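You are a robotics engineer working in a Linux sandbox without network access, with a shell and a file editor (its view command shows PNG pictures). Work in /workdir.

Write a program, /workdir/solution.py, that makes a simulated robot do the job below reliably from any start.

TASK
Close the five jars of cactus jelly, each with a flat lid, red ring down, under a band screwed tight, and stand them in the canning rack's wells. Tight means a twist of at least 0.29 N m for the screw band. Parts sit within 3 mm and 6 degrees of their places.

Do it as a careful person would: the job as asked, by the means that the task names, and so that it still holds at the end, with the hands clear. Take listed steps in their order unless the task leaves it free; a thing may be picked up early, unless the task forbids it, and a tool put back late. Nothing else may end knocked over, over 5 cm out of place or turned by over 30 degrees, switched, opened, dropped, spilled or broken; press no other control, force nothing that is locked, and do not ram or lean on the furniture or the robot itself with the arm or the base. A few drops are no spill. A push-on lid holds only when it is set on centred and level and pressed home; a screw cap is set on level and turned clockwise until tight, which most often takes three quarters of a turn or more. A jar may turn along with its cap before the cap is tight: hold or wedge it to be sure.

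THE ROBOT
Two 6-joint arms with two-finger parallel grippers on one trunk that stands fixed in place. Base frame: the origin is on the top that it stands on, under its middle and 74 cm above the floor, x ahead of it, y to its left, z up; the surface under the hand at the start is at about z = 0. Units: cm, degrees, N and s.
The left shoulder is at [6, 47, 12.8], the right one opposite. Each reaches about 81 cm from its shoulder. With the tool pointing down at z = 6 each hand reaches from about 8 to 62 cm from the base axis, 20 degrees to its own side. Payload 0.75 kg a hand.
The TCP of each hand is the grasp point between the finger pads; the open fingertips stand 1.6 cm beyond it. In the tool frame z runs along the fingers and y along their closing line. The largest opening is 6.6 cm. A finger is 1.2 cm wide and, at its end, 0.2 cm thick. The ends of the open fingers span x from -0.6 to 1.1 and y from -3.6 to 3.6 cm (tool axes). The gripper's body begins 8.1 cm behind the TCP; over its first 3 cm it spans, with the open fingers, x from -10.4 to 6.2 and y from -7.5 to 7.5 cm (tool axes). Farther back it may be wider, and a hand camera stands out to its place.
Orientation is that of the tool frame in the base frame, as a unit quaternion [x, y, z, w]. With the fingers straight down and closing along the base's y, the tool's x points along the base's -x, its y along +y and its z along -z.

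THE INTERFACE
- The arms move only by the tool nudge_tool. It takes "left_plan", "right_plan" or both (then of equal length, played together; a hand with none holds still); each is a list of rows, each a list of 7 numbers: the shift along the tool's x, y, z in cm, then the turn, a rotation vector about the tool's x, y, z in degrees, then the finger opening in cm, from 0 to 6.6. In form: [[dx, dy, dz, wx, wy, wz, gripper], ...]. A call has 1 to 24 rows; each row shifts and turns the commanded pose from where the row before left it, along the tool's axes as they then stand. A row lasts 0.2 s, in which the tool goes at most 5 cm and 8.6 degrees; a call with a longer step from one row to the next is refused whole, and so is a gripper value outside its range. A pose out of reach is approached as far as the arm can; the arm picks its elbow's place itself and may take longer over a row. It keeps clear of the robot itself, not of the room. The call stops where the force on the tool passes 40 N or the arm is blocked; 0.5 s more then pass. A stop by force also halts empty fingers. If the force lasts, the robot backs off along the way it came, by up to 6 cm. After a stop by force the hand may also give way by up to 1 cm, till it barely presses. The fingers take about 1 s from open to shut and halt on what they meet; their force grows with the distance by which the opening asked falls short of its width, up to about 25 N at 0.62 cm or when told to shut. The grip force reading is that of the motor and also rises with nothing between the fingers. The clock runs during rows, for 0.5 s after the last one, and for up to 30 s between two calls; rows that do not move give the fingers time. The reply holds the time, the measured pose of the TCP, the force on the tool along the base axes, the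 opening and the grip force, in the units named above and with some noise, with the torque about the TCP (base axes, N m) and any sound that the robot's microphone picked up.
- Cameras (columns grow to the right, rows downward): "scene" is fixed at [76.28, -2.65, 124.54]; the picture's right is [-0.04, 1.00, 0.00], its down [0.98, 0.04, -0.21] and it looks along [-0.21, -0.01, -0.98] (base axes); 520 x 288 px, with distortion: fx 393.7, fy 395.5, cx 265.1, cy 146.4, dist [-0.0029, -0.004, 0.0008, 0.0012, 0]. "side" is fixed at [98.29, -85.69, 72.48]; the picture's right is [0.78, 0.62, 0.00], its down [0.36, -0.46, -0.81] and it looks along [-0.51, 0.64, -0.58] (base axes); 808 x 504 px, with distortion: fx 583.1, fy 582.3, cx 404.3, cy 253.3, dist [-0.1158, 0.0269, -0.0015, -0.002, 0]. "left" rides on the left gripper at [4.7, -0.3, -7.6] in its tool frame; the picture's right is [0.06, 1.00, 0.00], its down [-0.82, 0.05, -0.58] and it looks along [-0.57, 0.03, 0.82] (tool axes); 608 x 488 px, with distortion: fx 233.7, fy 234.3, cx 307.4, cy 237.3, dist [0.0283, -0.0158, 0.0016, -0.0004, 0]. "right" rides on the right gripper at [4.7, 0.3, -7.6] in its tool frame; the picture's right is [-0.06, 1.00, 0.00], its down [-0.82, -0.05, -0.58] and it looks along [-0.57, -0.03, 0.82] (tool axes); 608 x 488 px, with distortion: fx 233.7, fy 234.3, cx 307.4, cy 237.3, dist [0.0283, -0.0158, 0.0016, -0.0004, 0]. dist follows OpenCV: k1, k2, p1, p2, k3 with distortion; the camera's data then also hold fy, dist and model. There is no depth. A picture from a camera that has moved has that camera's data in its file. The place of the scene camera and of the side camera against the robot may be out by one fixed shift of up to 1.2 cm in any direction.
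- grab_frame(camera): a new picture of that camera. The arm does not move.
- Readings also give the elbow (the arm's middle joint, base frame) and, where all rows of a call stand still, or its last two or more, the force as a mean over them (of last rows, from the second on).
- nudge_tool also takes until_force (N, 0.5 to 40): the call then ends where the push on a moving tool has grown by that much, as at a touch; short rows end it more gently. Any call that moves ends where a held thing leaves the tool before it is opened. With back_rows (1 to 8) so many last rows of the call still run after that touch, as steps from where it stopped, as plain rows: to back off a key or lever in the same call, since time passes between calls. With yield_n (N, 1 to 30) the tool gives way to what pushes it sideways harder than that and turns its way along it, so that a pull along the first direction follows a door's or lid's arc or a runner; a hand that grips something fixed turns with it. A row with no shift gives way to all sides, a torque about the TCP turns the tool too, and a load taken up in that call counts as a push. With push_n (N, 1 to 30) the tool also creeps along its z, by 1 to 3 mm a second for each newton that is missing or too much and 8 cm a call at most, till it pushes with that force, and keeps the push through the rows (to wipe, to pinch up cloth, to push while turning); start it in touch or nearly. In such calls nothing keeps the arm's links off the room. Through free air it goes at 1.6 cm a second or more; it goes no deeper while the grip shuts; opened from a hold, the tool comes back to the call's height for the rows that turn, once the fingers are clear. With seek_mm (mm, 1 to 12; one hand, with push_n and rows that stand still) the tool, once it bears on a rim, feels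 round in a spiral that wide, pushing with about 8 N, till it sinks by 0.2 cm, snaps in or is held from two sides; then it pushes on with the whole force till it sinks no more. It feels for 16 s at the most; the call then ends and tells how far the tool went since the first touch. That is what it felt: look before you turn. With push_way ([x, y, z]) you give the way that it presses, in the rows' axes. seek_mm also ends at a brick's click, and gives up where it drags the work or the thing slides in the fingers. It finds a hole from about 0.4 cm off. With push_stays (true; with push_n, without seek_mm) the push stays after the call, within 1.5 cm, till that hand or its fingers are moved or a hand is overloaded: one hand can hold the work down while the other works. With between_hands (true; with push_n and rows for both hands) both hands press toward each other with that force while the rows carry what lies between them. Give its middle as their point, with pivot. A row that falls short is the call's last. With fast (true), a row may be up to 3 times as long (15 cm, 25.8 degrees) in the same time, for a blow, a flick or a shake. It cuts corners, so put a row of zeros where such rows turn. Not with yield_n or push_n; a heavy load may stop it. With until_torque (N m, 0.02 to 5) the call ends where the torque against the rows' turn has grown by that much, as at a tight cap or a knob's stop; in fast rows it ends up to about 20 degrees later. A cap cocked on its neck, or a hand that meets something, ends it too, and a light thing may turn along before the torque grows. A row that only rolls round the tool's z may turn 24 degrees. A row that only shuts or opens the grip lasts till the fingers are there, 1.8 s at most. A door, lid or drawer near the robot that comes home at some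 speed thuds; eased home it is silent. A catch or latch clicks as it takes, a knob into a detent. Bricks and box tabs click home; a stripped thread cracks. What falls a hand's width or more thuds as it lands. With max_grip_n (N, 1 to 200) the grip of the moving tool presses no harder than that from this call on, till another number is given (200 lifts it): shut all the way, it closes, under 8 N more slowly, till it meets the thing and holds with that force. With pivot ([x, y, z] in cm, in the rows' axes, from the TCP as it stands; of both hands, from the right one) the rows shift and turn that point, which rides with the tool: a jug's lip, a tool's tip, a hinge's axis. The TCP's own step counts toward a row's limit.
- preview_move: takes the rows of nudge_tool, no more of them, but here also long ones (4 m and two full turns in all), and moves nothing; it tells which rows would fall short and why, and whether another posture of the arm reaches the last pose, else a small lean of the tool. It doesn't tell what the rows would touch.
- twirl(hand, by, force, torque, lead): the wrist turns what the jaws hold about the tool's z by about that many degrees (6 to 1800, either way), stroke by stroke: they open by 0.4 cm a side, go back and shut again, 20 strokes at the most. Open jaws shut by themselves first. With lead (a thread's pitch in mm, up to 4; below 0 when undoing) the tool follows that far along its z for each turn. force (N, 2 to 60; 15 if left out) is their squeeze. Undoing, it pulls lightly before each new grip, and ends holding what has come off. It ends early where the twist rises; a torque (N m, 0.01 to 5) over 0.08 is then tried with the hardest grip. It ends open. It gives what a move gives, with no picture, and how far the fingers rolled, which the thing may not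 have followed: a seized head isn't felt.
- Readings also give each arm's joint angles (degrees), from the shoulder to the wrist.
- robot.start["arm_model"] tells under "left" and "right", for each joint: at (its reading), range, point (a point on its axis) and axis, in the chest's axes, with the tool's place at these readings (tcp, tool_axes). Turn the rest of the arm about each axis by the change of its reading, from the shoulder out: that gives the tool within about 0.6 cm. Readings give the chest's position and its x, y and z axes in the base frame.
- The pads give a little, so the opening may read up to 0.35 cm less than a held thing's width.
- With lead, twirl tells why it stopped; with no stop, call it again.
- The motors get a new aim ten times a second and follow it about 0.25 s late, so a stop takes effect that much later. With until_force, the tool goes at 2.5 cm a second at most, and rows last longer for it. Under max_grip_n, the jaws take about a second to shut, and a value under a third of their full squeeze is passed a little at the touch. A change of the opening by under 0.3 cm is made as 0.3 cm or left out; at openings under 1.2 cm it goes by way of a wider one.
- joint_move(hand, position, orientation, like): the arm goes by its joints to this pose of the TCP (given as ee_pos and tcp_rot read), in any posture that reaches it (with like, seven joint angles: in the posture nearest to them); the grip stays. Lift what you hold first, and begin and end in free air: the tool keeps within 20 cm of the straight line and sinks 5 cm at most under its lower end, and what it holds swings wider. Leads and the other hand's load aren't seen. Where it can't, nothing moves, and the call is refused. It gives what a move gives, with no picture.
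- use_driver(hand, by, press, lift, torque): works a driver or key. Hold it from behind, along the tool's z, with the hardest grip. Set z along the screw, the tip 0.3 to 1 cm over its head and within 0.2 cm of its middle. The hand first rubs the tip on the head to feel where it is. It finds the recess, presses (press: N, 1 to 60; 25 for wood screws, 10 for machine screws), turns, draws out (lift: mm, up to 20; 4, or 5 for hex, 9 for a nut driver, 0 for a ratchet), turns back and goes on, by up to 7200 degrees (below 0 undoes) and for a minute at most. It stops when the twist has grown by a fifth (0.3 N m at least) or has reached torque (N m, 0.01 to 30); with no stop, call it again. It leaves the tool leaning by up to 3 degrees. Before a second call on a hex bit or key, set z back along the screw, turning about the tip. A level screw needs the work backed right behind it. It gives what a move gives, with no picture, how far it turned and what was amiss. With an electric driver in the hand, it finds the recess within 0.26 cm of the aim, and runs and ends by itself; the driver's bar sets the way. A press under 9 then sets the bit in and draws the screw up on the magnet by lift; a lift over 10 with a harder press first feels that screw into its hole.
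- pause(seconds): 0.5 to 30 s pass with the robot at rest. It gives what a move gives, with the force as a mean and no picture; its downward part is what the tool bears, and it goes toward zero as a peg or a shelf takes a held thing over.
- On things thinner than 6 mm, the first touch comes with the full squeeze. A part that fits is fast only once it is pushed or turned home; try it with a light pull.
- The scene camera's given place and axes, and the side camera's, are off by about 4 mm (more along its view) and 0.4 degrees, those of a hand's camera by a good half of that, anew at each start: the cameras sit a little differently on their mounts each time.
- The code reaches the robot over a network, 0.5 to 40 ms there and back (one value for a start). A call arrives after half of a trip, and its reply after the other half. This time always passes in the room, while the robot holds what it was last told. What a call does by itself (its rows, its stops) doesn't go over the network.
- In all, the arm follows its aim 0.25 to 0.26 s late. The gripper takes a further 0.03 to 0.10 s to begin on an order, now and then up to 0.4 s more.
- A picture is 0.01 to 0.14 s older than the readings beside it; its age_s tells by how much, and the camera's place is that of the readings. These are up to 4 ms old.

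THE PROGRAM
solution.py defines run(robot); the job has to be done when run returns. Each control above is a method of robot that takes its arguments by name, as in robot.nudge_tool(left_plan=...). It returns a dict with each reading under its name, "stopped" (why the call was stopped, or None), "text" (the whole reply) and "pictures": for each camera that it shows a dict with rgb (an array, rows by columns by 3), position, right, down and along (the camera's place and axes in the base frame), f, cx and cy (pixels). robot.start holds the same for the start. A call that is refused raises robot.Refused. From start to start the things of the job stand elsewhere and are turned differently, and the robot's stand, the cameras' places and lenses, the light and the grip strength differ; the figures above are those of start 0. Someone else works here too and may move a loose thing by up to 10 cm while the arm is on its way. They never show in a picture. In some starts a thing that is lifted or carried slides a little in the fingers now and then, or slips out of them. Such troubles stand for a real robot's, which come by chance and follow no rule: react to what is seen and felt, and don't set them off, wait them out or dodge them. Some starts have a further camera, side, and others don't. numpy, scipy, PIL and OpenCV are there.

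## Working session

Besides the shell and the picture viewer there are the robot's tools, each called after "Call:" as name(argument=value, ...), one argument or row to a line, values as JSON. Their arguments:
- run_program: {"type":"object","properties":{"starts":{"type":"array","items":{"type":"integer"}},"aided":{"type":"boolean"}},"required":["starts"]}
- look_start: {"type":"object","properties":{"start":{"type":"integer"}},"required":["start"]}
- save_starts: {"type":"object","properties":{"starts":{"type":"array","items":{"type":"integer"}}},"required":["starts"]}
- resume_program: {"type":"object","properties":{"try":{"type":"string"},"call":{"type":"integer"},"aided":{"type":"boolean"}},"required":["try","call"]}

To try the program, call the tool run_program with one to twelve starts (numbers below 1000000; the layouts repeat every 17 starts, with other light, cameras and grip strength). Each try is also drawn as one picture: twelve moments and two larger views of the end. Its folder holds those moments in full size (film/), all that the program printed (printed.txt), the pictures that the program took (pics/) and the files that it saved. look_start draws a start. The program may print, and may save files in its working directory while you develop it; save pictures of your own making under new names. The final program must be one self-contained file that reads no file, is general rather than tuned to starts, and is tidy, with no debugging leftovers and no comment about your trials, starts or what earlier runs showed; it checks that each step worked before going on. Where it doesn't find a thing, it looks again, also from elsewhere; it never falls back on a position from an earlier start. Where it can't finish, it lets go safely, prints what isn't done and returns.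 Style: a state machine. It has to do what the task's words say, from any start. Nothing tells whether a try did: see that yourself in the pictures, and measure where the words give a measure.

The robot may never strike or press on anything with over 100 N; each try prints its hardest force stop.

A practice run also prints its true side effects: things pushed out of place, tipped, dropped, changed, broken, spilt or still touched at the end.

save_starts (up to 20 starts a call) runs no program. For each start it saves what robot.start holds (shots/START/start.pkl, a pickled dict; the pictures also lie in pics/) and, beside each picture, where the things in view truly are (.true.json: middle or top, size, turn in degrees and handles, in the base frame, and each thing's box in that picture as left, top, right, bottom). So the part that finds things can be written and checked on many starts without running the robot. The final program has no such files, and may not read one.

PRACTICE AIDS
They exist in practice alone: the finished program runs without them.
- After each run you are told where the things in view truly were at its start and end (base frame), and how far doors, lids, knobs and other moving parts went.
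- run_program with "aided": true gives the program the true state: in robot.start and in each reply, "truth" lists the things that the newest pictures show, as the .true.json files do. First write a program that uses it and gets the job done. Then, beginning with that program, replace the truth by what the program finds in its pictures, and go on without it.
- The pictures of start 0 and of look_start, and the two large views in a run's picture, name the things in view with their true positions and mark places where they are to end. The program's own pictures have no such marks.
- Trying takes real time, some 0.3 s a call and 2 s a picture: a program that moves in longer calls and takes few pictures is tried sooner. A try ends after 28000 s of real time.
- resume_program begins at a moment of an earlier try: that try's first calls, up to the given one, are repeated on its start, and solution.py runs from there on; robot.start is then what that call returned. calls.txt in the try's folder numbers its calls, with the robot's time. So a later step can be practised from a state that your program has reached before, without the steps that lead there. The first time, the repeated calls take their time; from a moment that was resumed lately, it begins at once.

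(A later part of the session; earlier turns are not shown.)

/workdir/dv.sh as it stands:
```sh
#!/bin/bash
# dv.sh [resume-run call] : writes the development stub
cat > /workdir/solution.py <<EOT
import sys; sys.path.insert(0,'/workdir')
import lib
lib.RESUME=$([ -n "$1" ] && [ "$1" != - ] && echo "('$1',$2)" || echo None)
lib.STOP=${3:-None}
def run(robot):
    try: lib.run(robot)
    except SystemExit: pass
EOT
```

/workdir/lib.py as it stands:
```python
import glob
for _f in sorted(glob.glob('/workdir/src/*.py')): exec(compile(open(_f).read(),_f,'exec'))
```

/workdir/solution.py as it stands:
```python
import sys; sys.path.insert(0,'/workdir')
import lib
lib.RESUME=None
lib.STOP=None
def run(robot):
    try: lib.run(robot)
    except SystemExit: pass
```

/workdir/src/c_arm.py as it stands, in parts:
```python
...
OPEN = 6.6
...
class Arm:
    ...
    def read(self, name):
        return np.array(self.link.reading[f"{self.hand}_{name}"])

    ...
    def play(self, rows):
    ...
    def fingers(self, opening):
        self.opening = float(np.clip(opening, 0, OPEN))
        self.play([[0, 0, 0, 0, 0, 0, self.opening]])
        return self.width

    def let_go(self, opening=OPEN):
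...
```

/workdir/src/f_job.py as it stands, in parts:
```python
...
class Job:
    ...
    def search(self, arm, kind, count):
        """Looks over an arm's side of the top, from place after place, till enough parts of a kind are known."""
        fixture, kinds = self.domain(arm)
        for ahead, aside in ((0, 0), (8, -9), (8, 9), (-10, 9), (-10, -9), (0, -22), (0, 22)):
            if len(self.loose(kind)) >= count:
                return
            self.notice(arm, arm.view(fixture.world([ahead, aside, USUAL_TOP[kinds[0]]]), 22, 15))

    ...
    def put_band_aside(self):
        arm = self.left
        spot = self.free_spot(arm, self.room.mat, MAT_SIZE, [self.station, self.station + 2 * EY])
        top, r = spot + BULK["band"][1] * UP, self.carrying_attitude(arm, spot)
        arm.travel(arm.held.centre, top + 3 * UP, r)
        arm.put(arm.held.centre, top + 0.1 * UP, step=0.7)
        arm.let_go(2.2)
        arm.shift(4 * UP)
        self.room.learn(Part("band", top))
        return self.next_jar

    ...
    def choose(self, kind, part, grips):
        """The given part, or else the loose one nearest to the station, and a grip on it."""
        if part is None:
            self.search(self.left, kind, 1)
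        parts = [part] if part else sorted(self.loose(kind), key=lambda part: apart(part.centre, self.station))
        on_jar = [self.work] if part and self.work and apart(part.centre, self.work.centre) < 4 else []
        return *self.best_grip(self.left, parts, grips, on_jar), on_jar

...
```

Call:
run_program(
  starts=[3],
  aided=true,
)

```text
start 3: the program ran to its end; ended at 133 s after 69 calls; force stops 0; side effects: cj lid4 is still touched; cj lid4 does not stay where it was left; picture: runs/046_start3/film.png
truly, at the start (base frame, cm): canning rack middle [52.1, -4.1, 1.9], turned 3.0 degrees; jelly jar middle [50.8, -49.0, 5.8], turned 145.0 degrees; flat lid middle [59.4, 18.0, 2.4], turned 93.0 degrees; jelly jar middle [61.6, -28.0, 5.8], turned 7.0 degrees; flat lid middle [58.8, 28.4, 2.4], turned 93.0 degrees; jelly jar middle [61.4, -47.4, 5.8], turned 71.0 degrees; flat lid middle [58.3, 38.8, 2.4], turned 93.0 degrees; jelly jar middle [34.2, -26.4, 5.8], turned 8.0 degrees; flat lid middle [57.7, 49.2, 2.4], turned 93.0 degrees; jelly jar middle [46.3, -23.2, 5.8], turned 15.0 degrees; flat lid middle [48.1, 22.6, 2.4], turned 93.0 degrees; screw band middle [37.4, 16.8, 1.8], turned 93.0 degrees; screw band middle [34.0, 27.2, 1.8], turned -111.0 degrees; screw band middle [36.3, 37.6, 1.8], turned 93.0 degrees; screw band middle [32.9, 47.8, 1.8], turned 4.0 degrees; screw band middle [47.0, 43.4, 1.8], turned 93.0 degrees
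truly, at the end (base frame, cm): canning rack middle [52.1, -4.1, 1.9], turned 3.0 degrees; jelly jar middle [50.8, -49.0, 5.8], turned 145.0 degrees; flat lid middle [59.4, 18.0, 2.4], turned 93.0 degrees; jelly jar middle [61.6, -28.0, 5.8], turned 7.0 degrees; flat lid middle [58.8, 28.4, 2.4], turned 93.0 degrees; jelly jar middle [61.4, -47.4, 5.8], turned 71.0 degrees; flat lid middle [58.3, 38.8, 2.4], turned 93.0 degrees; jelly jar middle [34.2, -26.4, 5.8], turned 8.0 degrees; flat lid middle [57.7, 49.2, 2.4], turned 93.0 degrees; jelly jar middle [46.3, -23.2, 5.8], turned 15.0 degrees; flat lid middle [48.1, 22.6, 3.0], turned 92.0 degrees; screw band middle [45.6, 31.6, 1.8], turned 119.0 degrees; screw band middle [34.1, 27.2, 1.8], turned -111.0 degrees; screw band middle [36.3, 37.6, 1.8], turned 93.0 degrees; screw band middle [32.9, 47.8, 1.8], turned 4.0 degrees; screw band middle [47.0, 43.4, 1.8], turned 93.0 degrees
0 == survey t 0 real 0
24 calibrated left 53 [ 0.    0.45 -0.11 -3.   -1.24 -0.76 -0.95 -0.14  0.36 -0.13  0.13 -0.1   0.15 -0.16  0.01] [0.32 0.28 0.27 0.27 0.35] 5 22.285365265711487
48 calibrated right 30 [ 0.    0.36 -0.41 -2.24 -0.18  3.84 -0.17  1.68  0.06  0.02  0.13  0.05 -0.11 -0.14  0.07] [0.23 0.18 0.25 0.14 0.12] 4 20.80695085465501
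49 == choose_station t 108 real 90
49 station [37.06 17.92  1.  ] 3.3600000000000003 [('band', array([38., 17.,  3.])), ('band', array([34., 28.,  3.])), ('band', array([47., 44.,  3.])), ('band', array([36., 38.,  3.])), ('lid', array([48., 23.,  3.])), ('lid', array([57., 50.,  3.])), ('lid', array([58., 40.,  3.])), ('band', array([33., 48.,  3.])), ('lid', array([60., 19.,  3.])), ('lid', array([59., 29.,  3.])), ('jar', array([ 51., -48.,  11.])), ('jar', array([ 61., -46.,  11.])), ('jar', array([ 47., -22.,  11.])), ('jar', array([ 34., -25.,  11.])), ('jar', array([ 62., -27.,  11.]))]
49 == next_jar t 108 real 91
49 == take_band t 108 real 91
52 examine band [37.64 17.65  2.55] lean 2.1 q 0.64 1.00 | true [37.4, 16.8, 1.8] d [ 0.25  0.88 -0.08] tilt 0
58 hold band q 0.82 0.57 moved [-0.12  0.25  0.23] 2.1 w 0.83
58 hold band [37.56 17.84  5.78] lean 4.1 q 0.82 0.57 | true [37.4, 17.0, 5.0] d [ 0.2   0.89 -0.04] tilt 3
58 == put_band_aside t 120 real 102
64 == next_jar t 129 real 112
64 == take_lid t 129 real 112
66 examine lid [48.2  23.56  2.63] lean 0.6 q 0.71 0.80 | true [48.1, 22.6, 2.4] d [0.1  0.96 0.05] tilt 0
69 examine lid [47.77 23.95  1.99] lean 4.2 q 0.30 0.61 | true [48.1, 22.6, 3.0] d [-0.34  1.36 -1.19] tilt 21
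Trouble: the lid is not where it was
```

```bash
cd /workdir; python3 - <<'E'
p='src/f_job.py'; s=open(p).read()
s=s.replace('''        arm = self.left
        arm.fingers(OPEN)
        band, grip, spare''','''        arm = self.left
        band, grip, spare''')
s=s.replace('''        if part is None:
            self.search(self.left, kind, 1)
''','''        self.left.fingers(OPEN)
        if part is None:
            self.search(self.left, kind, 1)
''')
open(p,'w').write(s)
p='src/c_arm.py'; s=open(p).read()
s=s.replace('''        self.opening = float(np.clip(opening, 0, OPEN))
        self.play([[0, 0, 0, 0, 0, 0, self.opening]])
        return self.width
''','''        if opening < OPEN or min(self.opening, self.width + 0.03) < OPEN:
            self.opening = opening
            self.play([[0, 0, 0, 0, 0, 0, opening]])
        return self.width
''')
open(p,'w').write(s)
E
./dv.sh 046 64
```

```text
(no output)
```

Call:
resume_program(
  try="046_start3",
  call=64,
  aided=true,
)

```text
start 3: the program crashed; ended at 129 s after 0 calls; force stops 0; side effects: none; picture: runs/047_start3/film.png
truly, at the start (base frame, cm): canning rack middle [52.1, -4.1, 1.9], turned 3.0 degrees; jelly jar middle [50.8, -49.0, 5.8], turned 145.0 degrees; flat lid middle [59.4, 18.0, 2.4], turned 93.0 degrees; jelly jar middle [61.6, -28.0, 5.8], turned 7.0 degrees; flat lid middle [58.8, 28.4, 2.4], turned 93.0 degrees; jelly jar middle [61.4, -47.4, 5.8], turned 71.0 degrees; flat lid middle [58.3, 38.8, 2.4], turned 93.0 degrees; jelly jar middle [34.2, -26.4, 5.8], turned 8.0 degrees; flat lid middle [57.7, 49.2, 2.4], turned 93.0 degrees; jelly jar middle [46.3, -23.2, 5.8], turned 15.0 degrees; flat lid middle [48.1, 22.6, 2.4], turned 93.0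 degrees; screw band middle [37.4, 16.8, 1.8], turned 93.0 degrees; screw band middle [34.0, 27.2, 1.8], turned -111.0 degrees; screw band middle [36.3, 37.6, 1.8], turned 93.0 degrees; screw band middle [32.9, 47.8, 1.8], turned 4.0 degrees; screw band middle [47.0, 43.4, 1.8], turned 93.0 degrees
truly, at the end (base frame, cm): canning rack middle [52.1, -4.1, 1.9], turned 3.0 degrees; jelly jar middle [50.8, -49.0, 5.8], turned 145.0 degrees; flat lid middle [59.4, 18.0, 2.4], turned 93.0 degrees; jelly jar middle [61.6, -28.0, 5.8], turned 7.0 degrees; flat lid middle [58.8, 28.4, 2.4], turned 93.0 degrees; jelly jar middle [61.4, -47.4, 5.8], turned 71.0 degrees; flat lid middle [58.3, 38.8, 2.4], turned 93.0 degrees; jelly jar middle [34.2, -26.4, 5.8], turned 8.0 degrees; flat lid middle [57.7, 49.2, 2.4], turned 93.0 degrees; jelly jar middle [46.3, -23.2, 5.8], turned 15.0 degrees; flat lid middle [48.1, 22.6, 2.4], turned 93.0 degrees; screw band middle [45.6, 31.6, 1.8], turned 119.0 degrees; screw band middle [34.0, 27.2, 1.8], turned -111.0 degrees; screw band middle [36.3, 37.6, 1.8], turned 93.0 degrees; screw band middle [32.9, 47.8, 1.8], turned 4.0 degrees; screw band middle [47.0, 43.4, 1.8], turned 93.0 degrees
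Traceback (most recent call last):
  File "solution.py", line 6, in run
    try: lib.run(robot)
         ~~~~~~~^^^^^^^
  File "/workdir/src/f_job.py", line 552, in run
    job = Job(robot)
  File "/workdir/src/f_job.py", line 60, in __init__
    self.link, self.room = Link(robot), Room(Shot(robot.start["pictures"]["scene"]))
                                                  ~~~~~~~~~~~~~~~~~~~~~~~^^^^^^^^^
KeyError: 'scene'
```

```bash
cd /workdir && ls && cat dv.sh lib.py && wc -l src/*.py && cat src/a_base.py src/z_dev.py
```

```text
__pycache__
an1.py
an2.py
an3.py
an4.py
an5.py
an6.py
ctl.py
dev.py
dv.sh
exp.py
kin.py
lib.py
mont.py
off.py
old
pics
plot.py
runs
shots
solution.py
src
start0
t1.py
t10.py
t11.py
t12.py
t13.py
t14.py
t15.py
t16.py
t2.py
t3.py
t4.py
t5.py
t6.py
t7.py
t8.py
t9.py
vis.py
w
#!/bin/bash
# dv.sh [resume-run call] : writes the development stub
cat > /workdir/solution.py <<EOT
import sys; sys.path.insert(0,'/workdir')
import lib
lib.RESUME=$([ -n "$1" ] && [ "$1" != - ] && echo "('$1',$2)" || echo None)
lib.STOP=${3:-None}
def run(robot):
    try: lib.run(robot)
    except SystemExit: pass
EOT
import glob
for _f in sorted(glob.glob('/workdir/src/*.py')): exec(compile(open(_f).read(),_f,'exec'))
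   91 src/a_base.py
  340 src/b_vision.py
  375 src/c_arm.py
   52 src/d_find.py
  149 src/e_room.py
  560 src/f_job.py
   34 src/z_dev.py
 1601 total
import itertools
from functools import partial

import cv2
import numpy as np
from scipy.optimize import least_squares
from scipy.spatial.transform import Rotation

RADIAN = np.pi / 180
UP = np.array([0.0, 0.0, 1.0])
EX, EY = np.array([1.0, 0.0, 0.0]), np.array([0.0, 1.0, 0.0])


# ---------------------------------------------------------------- geometry

def unit(v):
    return v / np.maximum(np.linalg.norm(v, axis=-1, keepdims=True), 1e-9)


def size(v):
    return float(np.linalg.norm(v))


def cross(a, b):
    return a[..., [1, 2, 0]] * b[..., [2, 0, 1]] - a[..., [2, 0, 1]] * b[..., [1, 2, 0]]


def turn(axis, degrees):
    x, y, z = axis
    skew = np.array([[0, -z, y], [z, 0, -x], [-y, x, 0]], float)
    a = np.radians(degrees)
    return np.eye(3) + np.sin(a) * skew + (1 - np.cos(a)) * skew @ skew


def to_matrix(vector):
    return turn(unit(np.asarray(vector, float)), size(vector))


def to_vector(matrix):
    return Rotation.from_matrix(matrix).as_rotvec(degrees=True)


def angle_between(a, b):
    return float(np.degrees(np.arctan2(size(cross(a, b)), np.dot(a, b))))


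def swing(a, b):
    """The shortest rotation that takes direction a to direction b."""
    return turn(unit(cross(a, b)), angle_between(a, b))


def heading(degrees):
    return turn(UP, degrees)[:, 0]


def bearing(v):
    return float(np.degrees(np.arctan2(v[1], v[0])))


def wrap(degrees):
    return (degrees + 180.0) % 360.0 - 180.0


def at_height(p, z):
    return np.array([p[0], p[1], z], float)


def apart(a, b):
    """Distance seen from above."""
    return size(np.asarray(a)[:2] - np.asarray(b)[:2])


def attitude(yaw, pitch=0.0, roll=0.0):
    """Tool axes: fingers down, swung toward the heading yaw by pitch, rolled about themselves."""
    return turn(UP, yaw) @ turn(EY, 180.0 - pitch) @ turn(UP, roll)


def spokes(normal, count):
    a = unit(cross(normal, EY if abs(normal[1]) < 0.9 else EX))
    t = np.linspace(0, 2 * np.pi, count, endpoint=False)[:, None]
    return np.cos(t) * a + np.sin(t) * cross(normal, a)



def box(xs, ys, zs):
    """Points that fill a box."""
    return np.array(list(itertools.product(*(np.linspace(a, b, int(abs(b - a) / 2.5) + 2) for a, b in (xs, ys, zs)))))


class Trouble(Exception):
    """A step did not work as it should."""
import pickle, time, glob as _glob  # DEV
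np.set_printoptions(precision=2, suppress=True, linewidth=200)  # DEV
RESUME, STOP, T0, LINK, SHOTS = None, None, time.time(), [None], []  # DEV
NAMES = {"lid": "flat lid", "band": "screw band", "jar": "jelly jar", "closed jar": "screw band"}  # DEV
def log(*a): print(LINK[0].count if LINK[0] else 0, *a)  # DEV
def keep(arm, shot):  # DEV
    SHOTS.append((arm.link.count, arm.hand, shot.origin, shot.axes, shot.tool, shot.q, arm.width, shot.focal, shot.middle, shot.dist, arm.held and (arm.held.kind, arm.held.centre, arm.held.normal)))  # DEV
    pickle.dump(SHOTS, open("shots.pkl", "wb"))  # DEV
def nearest_true(link, name, at):  # DEV
    return min([t for t in link.truth or [] if t["name"] == name], key=lambda t: size(np.array(t["centre"]) - at), default=None)  # DEV
def tell(job, tag, part, fresh=False):  # DEV
    text = ""  # DEV
    if fresh and job.link.truth: job.scene()  # DEV
    mid = part.centre - part.normal * {"lid": 0.18, "band": 0.83, "jar": 4.8, "closed jar": 0.83}[part.kind]  # DEV
    t = nearest_true(job.link, NAMES[part.kind], mid)  # DEV
    if t: text = "| true %s d %s tilt %s" % (t["centre"], mid - t["centre"], t["tilt"])  # DEV
    log(tag, part.kind, part.centre, "lean %.1f q %.2f %.2f" % (part.lean, part.quality, part.shown), text)  # DEV
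def angles(stroke): return ""  # DEV
def checkpoint(job, state):  # DEV
    LINK[0] = job.link  # DEV
    name = getattr(state, "func", state).__name__  # DEV
    log("==", name, "t %.0f real %.0f" % (job.link.reading["t"], time.time() - T0))  # DEV
    robot, reading = job.link.robot, job.link.reading  # DEV
    job.link.robot, job.link.reading = None, {k: v for k, v in reading.items() if k != "pictures"}  # DEV
    known = [a.known for a in (job.left, job.right)]  # DEV
    job.left.known = job.right.known = (None, None)  # DEV
    pickle.dump((job, state), open("state_%d.pkl" % job.link.count, "wb"))  # DEV
    job.link.robot, job.link.reading = robot, reading  # DEV
    if STOP and STOP(job, name): raise SystemExit  # DEV
def resumed(robot, job, state):  # DEV
    if RESUME:  # DEV
        job, state = pickle.load(open(_glob.glob("/workdir/runs/%s*/state_%d.pkl" % RESUME)[0], "rb"))  # DEV
        job.link.robot, job.link.truth = robot, robot.start.get("truth")  # DEV
    return job, state  # DEV
```

```bash
cd /workdir && cat src/b_vision.py
```

```text
# ---------------------------------------------------------------- pictures

GREY, RED, GOLD = range(3)
ALL, NEAR, FAR, WALL = 0, 1, -1, 2

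# Radius and height of each kind of part.
BULK = {"lid": (3.36, 0.3), "band": (3.7, 1.65), "jar": (3.4, 9.6), "closed jar": (3.7, 10.02), "rack": (12.3, 3.85)}

# The edges of each part, from the middle of its top: radius, height, rounding (of a wall: its length),
# the side of the part that shows it, channel, sign of the outward step.
EDGES = {
    "lid": [(3.36, -0.03, 0.0, ALL, GREY, 0), (2.86, 0.0, 0.0, ALL, GREY, 0), (2.57, -0.08, 0.0, ALL, GREY, 0),
            (1.22, -0.08, 0.0, ALL, GREY, 0), (0.97, -0.06, 0.0, ALL, GREY, 0)],
    "band": [(2.81, 0.0, 0.0, ALL, GREY, 0), (2.80, -0.05, 0.0, NEAR, GOLD, 1),
             (3.29, -0.17, 0.30, FAR, GOLD, -1), (3.53, -1.42, 0.10, NEAR, GOLD, -1)],
    "jar": [(2.82, 0.0, 0.0, NEAR, RED, -1), (2.83, -0.70, 0.0, FAR, RED, -1),
            (3.20, -0.54, 0.0, NEAR, GREY, 0), (3.20, 0.0, 0.0, FAR, GREY, 0)],
    "closed jar": [(3.55, -1.65, 0.0, NEAR, GOLD, 0), (3.29, -0.30, 0.30, NEAR, GOLD, 0),
                   (3.55, -0.4, 1.0, WALL, GOLD, -1), (3.39, -4.0, 5.0, WALL, GREY, 0), (3.1, -4.0, 5.0, WALL, RED, -1)],
    "well": [(3.75, 0.0, 0.18, ALL, GREY, 0), (3.75, 0.0, -0.18, ALL, GREY, 0)],
}

# A finger in the tool frame, y counted outward from its pad.
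TIP_Z, TIP_FRONT, TIP_BACK, TIP_THICK = 1.56, -0.09, 0.88, 0.21
FRONT_EDGE, BACK_EDGE = np.array([-1.09, 0.30, -3.0]), np.array([0.30, 0.64, -1.5])


class Shot:
    """A picture and the pose of its camera."""

    def __init__(self, picture):
        self.image = np.asarray(picture["rgb"], np.float32)
        self.origin = np.array(picture["position"], float)
        u, _, v = np.linalg.svd(np.array([picture["right"], picture["down"], picture["along"]], float))
        self.axes = u @ v
        self.focal = np.array([picture["f"], picture.get("fy", picture["f"])], float)
        self.middle = np.array([picture["cx"], picture["cy"]], float)
        self.dist = np.array(picture.get("dist", [0.0] * 5), float)
        self.clear = np.zeros(self.image.shape[:2], np.uint8)
        self.clear[3:-3, 3:-3] = 1
        self.slope_cache = {}

    def move(self, shift, rotation):
        self.origin = rotation @ self.origin + shift
        self.axes = self.axes @ rotation.T

    def project(self, points):
        q = (np.asarray(points, float) - self.origin) @ self.axes.T
        depth = np.maximum(q[..., 2], 0.05)
        x, y = q[..., 0] / depth, q[..., 1] / depth
        r = np.minimum(x * x + y * y, 3.0)
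        k1, k2, p1, p2, k3 = self.dist
        gain = 1 + r * (k1 + r * (k2 + r * k3))
        bent = [x * gain + 2 * p1 * x * y + p2 * (r + 2 * x * x), y * gain + p1 * (r + 2 * y * y) + 2 * p2 * x * y]
        return np.stack(bent, -1) * self.focal + self.middle

    def ray(self, pixels):
        lens = np.array([[self.focal[0], 0, self.middle[0]], [0, self.focal[1], self.middle[1]], [0, 0, 1]])
        q = cv2.undistortPoints(np.asarray(pixels, float).reshape(-1, 1, 2), lens, self.dist).reshape(-1, 2)
        return unit(np.c_[q, np.ones(len(q))] @ self.axes)

    def depth(self, point):
        return float((point - self.origin) @ self.axes[2])

    @staticmethod
    def pick(layer, pixels, mode=cv2.INTER_LINEAR):
        grid = np.asarray(pixels, np.float32)
        grid = grid if grid.ndim == 3 else grid.reshape(-1, 1, 2)
        return cv2.remap(layer, grid, None, mode).reshape(np.shape(pixels)[:-1] + layer.shape[2:])

    def shows(self, pixels):
        return self.pick(self.clear, pixels, cv2.INTER_NEAREST) > 0

    def colours(self, points):
        pixels = self.project(points)
        return self.pick(self.image, pixels)[self.shows(pixels)]

    def slopes(self, channel, blur):
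        """The channel's gradient, along columns and along rows."""
        if (channel, blur) not in self.slope_cache:
            image = cv2.GaussianBlur(self.image, (0, 0), blur)
            r, g, b = np.moveaxis(image, 2, 0)
            if channel == GREY:
                layer = np.dstack([90 * np.log((r + g + b) / 3 + 50), 260 * (r - b) / (r + b + 60)])
            elif channel == RED:
                layer = 150 * (r - g) / (r + g + 30)
            else:
                layer = 200 * ((r + g) / 2 - b) / ((r + g) / 2 + b + 40)
            gain = max(1.0, blur) / 8
            self.slope_cache[channel, blur] = [cv2.Sobel(layer, -1, i, 1 - i) * gain for i in (1, 0)]
        return self.slope_cache[channel, blur]

    def edge_strength(self, pixels, outward, channel, sign, blur):
        """How sharply the channel steps across an edge at these pixels (points by samples)."""
        gx, gy = (self.pick(layer, pixels) for layer in self.slopes(channel, blur))
        nx, ny = outward[:, None, 0].astype(np.float32), outward[:, None, 1].astype(np.float32)
        if channel == GREY:
            nx, ny = nx[..., None], ny[..., None]
        across, along = gx * nx + gy * ny, gx * ny - gy * nx
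        if channel == GREY:
            return np.linalg.norm(across, axis=-1) - 0.7 * np.linalg.norm(along, axis=-1)
        return (sign * across if sign else np.abs(across)) - 0.7 * np.abs(along)

    def hide(self, points, margin=0):
        """Marks the outline of these points as not to be read."""
        hull = cv2.convexHull(np.clip(self.project(points), -4000, 4000).astype(np.int32))
        cv2.fillConvexPoly(self.clear, hull, 0)
        if margin:
            cv2.polylines(self.clear, [hull], True, 0, 2 * margin)

    def hide_fingers(self, position, axes, opening):
        front, back = np.array([TIP_FRONT, 0, TIP_Z]), np.array([TIP_BACK, 0, TIP_Z])
        outer = back + [0, TIP_THICK, 0]
        blade = [front, back, outer, front + 2.4 * FRONT_EDGE, outer + 3.2 * BACK_EDGE, [-2.0, 3.0, -5.6]]
        root = list(itertools.product((-2.0, 2.35), (0.75, 4.4), (-3.3, -6.5)))
        for part, side in itertools.product((blade, root), (1, -1)):
            self.hide(position + ((np.array(part) + [0, opening / 2, 0]) * [1, side, 1]) @ axes.T, 4)
        palm = np.array(list(itertools.product((-8.0, -1.5), (-6.0, 6.0), (-6.3, -7.5))))
        self.hide(position + palm @ axes.T)


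def best_along(strength, steps):
    """For each row of samples, where its peak lies, and how high it is."""
    rows = np.arange(len(strength))
    i = np.clip(strength.argmax(1), 1, len(steps) - 2)
    before, peak, after = strength[rows, i - 1], strength[rows, i], strength[rows, i + 1]
    bend = np.minimum(before - 2 * peak + after, -1e-6)
    where = steps[i] + np.clip(0.5 * (before - after) / bend, -1, 1) * (steps[1] - steps[0])
    return where, np.where((peak >= before) & (peak >= after), peak, 0.0)


def finger_edges(opening):
    """Points on the fingers' outline as the hand camera sees it, and the way it runs there."""
    front, back = np.array([TIP_FRONT, opening / 2, TIP_Z]), np.array([TIP_BACK, opening / 2, TIP_Z])
    long, short = np.linspace(0.12, 1, 10)[:, None], np.linspace(0.2, 0.8, 6)[:, None]
    points = np.vstack([back + [0, TIP_THICK, 0] + long * BACK_EDGE, back + short * (front - back),
                        front + long * FRONT_EDGE])
    ways = np.vstack([0 * long + BACK_EDGE, 0 * short + back - front, 0 * long - FRONT_EDGE])
    return np.vstack([points, points * [1, -1, 1]]), np.vstack([ways, ways * [-1, 1, -1]])


def camera_error(shot, opening, guess):
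    """How far a hand camera truly sits from its given place, told by the fingers. The shot is in tool axes."""
    points, ways = finger_edges(opening)
    light = cv2.GaussianBlur(np.log(shot.image.mean(2) + 30), (0, 0), 0.7)
    shift = np.array(guess, float)
    for span in (14, 9, 5, 3, 2):
        pixels = shot.project(points - shift)
        along = unit(shot.project(points - shift + 0.01 * ways) - pixels)
        outward = np.c_[along[:, 1], -along[:, 0]]
        steps = np.arange(-span, span + 0.1, 0.5)
        line = pixels[:, None] + steps[:, None] * outward[:, None]
        rise = shot.pick(light, line + 0.5 * outward[:, None]) - shot.pick(light, line - 0.5 * outward[:, None])
        where, height = best_along(np.sign(rise.sum()) * rise, steps)
        found, good = pixels + where[:, None] * outward, height > 0.05

        def misfit(x):
            return np.r_[np.sum((shot.project(points - x) - found) * outward, 1)[good], x]

        shift = least_squares(misfit, shift, loss="cauchy", f_scale=span / 4).x
    return shift, float(np.sum(np.abs(misfit(shift)[:-3]) < 0.8) / len(points))


class Part:
    """A round part: the middle of its top, its axis, and how well it fitted the picture that it was seen in."""

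    def __init__(self, kind, centre, normal=UP, quality=0.0, shown=0.0):
        self.kind, self.centre, self.normal = kind, np.array(centre, float), np.array(normal, float)
        self.quality, self.shown = quality, shown

    @property
    def lean(self):
        return angle_between(self.normal, UP)

    @property
    def foot(self):
        return self.centre - BULK[self.kind][1] * self.normal

    def moved(self, shift, rotation):
        return Part(self.kind, rotation @ self.centre + shift, rotation @ self.normal, self.quality, self.shown)

    def outline(self):
        radius, height = BULK[self.kind]
        levels = np.linspace(self.centre, self.foot, int(height / 3) + 2)
        return (levels[:, None] + radius * spokes(self.normal, 16)).reshape(-1, 3)

    def distance(self, points):
        radius, height = BULK[self.kind]
        along = (points - self.centre) @ self.normal
        out = np.linalg.norm(points - self.centre - along[:, None] * self.normal, axis=1) - radius
        return beyond(np.c_[out, np.abs(along + height / 2) - height / 2])


def beyond(excess):
    """The distance from a solid, given how far points lie beyond each pair of its faces."""
    return np.linalg.norm(np.maximum(excess, 0), axis=1) + np.minimum(excess.max(1), 0)


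def edge_points(shot, edge, centre, normal, count):
    radius, height, rounding, side = edge[:4]
    if side == WALL:
        toward = cross(cross(normal, shot.origin - centre), normal)
        angle = np.degrees(np.arccos(min(radius / size(toward), 1)))
        out = np.repeat([turn(normal, sign * angle) @ unit(toward) for sign in (1, -1)], int(count * rounding / 20) + 3, 0)
        heights = np.tile(np.linspace(height, height - rounding, len(out) // 2), 2)[:, None]
        along = np.sign(cross(out, toward) @ normal)[:, None] * normal
        return centre + heights * normal + radius * out, along, np.full(len(out), angle > 30)
    out = spokes(normal, count)
    along = cross(normal, out)
    points = centre + height * normal + radius * out
    sight = unit(shot.origin - points)
    if rounding:
        points = points + rounding * unit(cross(along, sight)) * np.sign(sight @ normal)[:, None]
    facing = np.sum(out * sight, 1)
    return points, along, np.ones(count, bool) if side == ALL else side * facing > 0


def edge_pixels(shot, edge, centre, normal, count):
    points, along, facing = edge_points(shot, edge, centre, normal, count)
    pixels = shot.project(points)
    way = unit(shot.project(points + 0.01 * along) - pixels)
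    outward = np.c_[way[:, 1], -way[:, 0]]
    return points, pixels, outward * np.sign(np.sum(outward * (pixels - pixels.mean(0)))), facing


def slide_search(shot, edges, centre, normal, reach, deep):
    """Slides the part's edges over the picture, by up to reach cm across and deep cm in depth."""
    depth = shot.depth(centre)
    span = max(2.0, reach * shot.focal[0] / depth)
    step = max(1.0, span / 14)
    blur = 0.8 if step < 1.3 else 1.4 if step < 2.4 else 2.2
    grid = np.arange(-span, span + 0.01, step)
    shifts = np.array([s for s in itertools.product(grid, grid) if np.hypot(*s) <= span + 0.01], np.float32)
    growth = max(edge[0] for edge in edges) * shot.focal[0] / depth * deep / depth
    pivot, best = shot.project(centre), (-1.0, None, None)
    drawn = [edge_pixels(shot, edge, centre, normal, int(14 * edge[0]) + 4) for edge in edges]
    for scale in 1 + np.linspace(-1, 1, 2 * int(np.ceil(growth / step)) + 1) * deep / depth:
        total, count, whole = 0.0, 0.0, 0
        for edge, (_, pixels, outward, facing) in zip(edges, drawn):
            if facing.any():
                at = (pivot + (pixels[facing] - pivot) * scale).astype(np.float32)[:, None] + shifts
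                strength = np.maximum(shot.edge_strength(at, outward[facing], *edge[4:], blur), 0)
                shown = shot.shows(at)
                total = total + np.sum(shown * strength / (strength + 4), 0)
                count, whole = count + shown.sum(0), whole + facing.sum()
        score = total / (count + 0.25 * whole + 1e-6)
        if score.max() > best[0]:
            best = (score.max(), shifts[score.argmax()], scale)
    ray = shot.ray(pivot + best[1])[0]
    return shot.origin + ray * depth / best[2] / (ray @ shot.axes[2])


def find_edges(shot, edges, centre, normal, span):
    """Points of the part's edges in view: place, outward way in the picture, the real edge's offset, its strength."""
    steps, found, whole = np.arange(-span - 0.5, span + 0.6, 0.5), [], 0
    for edge in edges:
        points, pixels, outward, facing = edge_pixels(shot, edge, centre, normal, int(26 * edge[0]) + 4)
        strength = shot.edge_strength(pixels[:, None] + steps[:, None] * outward[:, None], outward, *edge[4:], 0.8)
        found.append(np.column_stack([points, outward, *best_along(strength, steps)])[facing & shot.shows(pixels)])
        whole += facing.sum()
    shot.edge_ids = np.concatenate([[i] * len(f) for i, f in enumerate(found)])  # DEV
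    found = np.vstack(found)
    return found[:, :3], found[:, 3:5], found[:, 5], found[:, 6], len(found) / whole


def locate(shot, kind, centre, normal=UP, reach=1.0, deep=0.5, lean=3.0):
    """Fits a part near a guess; reach, deep (cm) and lean (degrees) tell how far off the guess may be."""
    edges, centre, normal = EDGES[kind], np.array(centre, float), unit(np.array(normal, float))
    if shot.depth(centre) < 4:
        return Part(kind, centre, normal)
    guess, sight, tips, slack = centre, unit(centre - shot.origin), spokes(normal, 4)[:2], max(deep, 0.05)
    while reach > 0.12:
        centre = slide_search(shot, edges, centre, normal, reach, deep)
        reach, deep = reach / 4, deep / 2
    prior = np.vstack([np.r_[0.4 * sight / slack, 0, 0], np.eye(5)[3:] * 1.5 / lean, np.eye(5)[:3] * 0.3])
    for span in (2.5, 2.5, 2.0, 1.5, 1.5):
        points, outward, offset, strength, shown = find_edges(shot, edges, centre, normal, span)
        if np.sum(strength > 1.2) < 15:
            return Part(kind, centre, normal, 0.0, shown)
        pixels = shot.project(points)
        moves = np.sum((shot.project(points + 0.01 * np.eye(3)[:, None]) - pixels) * outward, 2).T / 0.01
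        arms = (points - centre) * RADIAN
        rows = np.c_[moves, (arms @ normal)[:, None] * (moves @ tips.T) - (arms @ tips.T) * (moves @ normal)[:, None]]
        drift = np.r_[prior[:3] @ np.r_[guess - centre, -(tips @ normal) / RADIAN], 0, 0, 0]
        sure, x = np.where(strength > 1.2, np.abs(strength) / (np.abs(strength) + 3), 0), np.zeros(5)
        for scale in np.array([4, 2, 1, 1, 1]) * span / 4:
            weighted = rows.T * sure / (1 + ((rows @ x - offset) / scale) ** 2)
            x = np.linalg.solve(weighted @ rows + prior.T @ prior, weighted @ offset + prior.T @ drift)
        centre, normal = centre + x[:3], unit(normal + RADIAN * x[3:] @ tips)
    return Part(kind, centre, normal, np.mean((sure > 0) & (np.abs(rows @ x - offset) < 0.7)), shown)


def draw(shot, kind, seen, canvas, zoom=1, corner=(0, 0), colour=(0, 255, 0)):  # DEV
    for edge in EDGES[kind]:  # DEV
        _, pixels, _, facing = edge_pixels(shot, edge, seen.centre, seen.normal, 40)  # DEV
        for p in ((pixels - corner + 0.5) * zoom - 0.5)[facing & shot.shows(pixels)]:  # DEV
            cv2.circle(canvas, (int(p[0] * 16), int(p[1] * 16)), 12, colour, -1, 8, 4)  # DEV


def ground_plan(shot, height, reach, scale=5):
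    """The picture laid out on a level plane round the camera's foot: the plane's points and their pixels."""
    steps = np.arange(-reach, reach, 1 / scale)
    x, y = np.meshgrid(steps + shot.origin[0], steps + shot.origin[1], indexing="ij")
    points = np.dstack([x, y, np.full_like(x, height)])
    pixels = shot.project(points)
    pixels[unit(points - shot.origin) @ shot.axes[2] < 0.52] = -10
    return points, pixels


def round_things(shot, height, reach, most=14):
    """Where rings about as wide as a jar's mouth show, if they lie at this height."""
    points, pixels = ground_plan(shot, height, reach)
    shown = cv2.erode(shot.shows(pixels).astype(np.float32), np.ones((3, 3)))
    r, g, b = np.moveaxis(cv2.GaussianBlur(shot.pick(shot.image, pixels), (0, 0), 0.7), 2, 0)
    tensor = 0
    for layer in (90 * np.log((r + g + b) / 3 + 50), 260 * (r - b) / (r + b + 60), 150 * (r - g) / (r + g + 30)):
        tensor = tensor + (cv2.Sobel(layer, -1, 1, 0) + 1j * cv2.Sobel(layer, -1, 0, 1)) ** 2 / 64
    tensor = shown * tensor / (np.abs(tensor) + 9)
    steps = np.arange(-22, 23) / 5
    offset = steps + 1j * steps[:, None]
    ring = np.exp(-((np.abs(offset) - 3.1) / 0.6) ** 2).astype(np.float32)
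    radial = (ring * np.exp(2j * np.angle(offset))).astype(np.complex64)
    score = sum(cv2.filter2D(np.ascontiguousarray(part(tensor), np.float32), -1, part(radial).copy()) for part in (np.real, np.imag))
    score = score / (0.7 * cv2.filter2D(shown, -1, ring) + 0.3 * ring.sum())
    peaks = (score == cv2.dilate(score, np.ones((21, 21)))) & (score > 0.2)
    order = np.argsort(-score[peaks])[:most]
    return points[peaks][order], score[peaks][order]


def colour_shares(shot, centre, normal, radii):
    """The shares of red, gold and grey on circles round a point."""
    colours = shot.colours(centre + np.multiply.outer(radii, spokes(normal, 36)).reshape(-1, 3))
    if len(colours) < 10:
        return 0.0, 0.0, 0.0
    r, g, b = colours.T + 4
    red = (g < 0.55 * r) & (b > 0.75 * g)
    gold = (b < 0.56 * g) & (g > 0.6 * r)
    grey = np.minimum(b, g) > 0.72 * r
    return red.mean(), gold.mean(), grey.mean()
```

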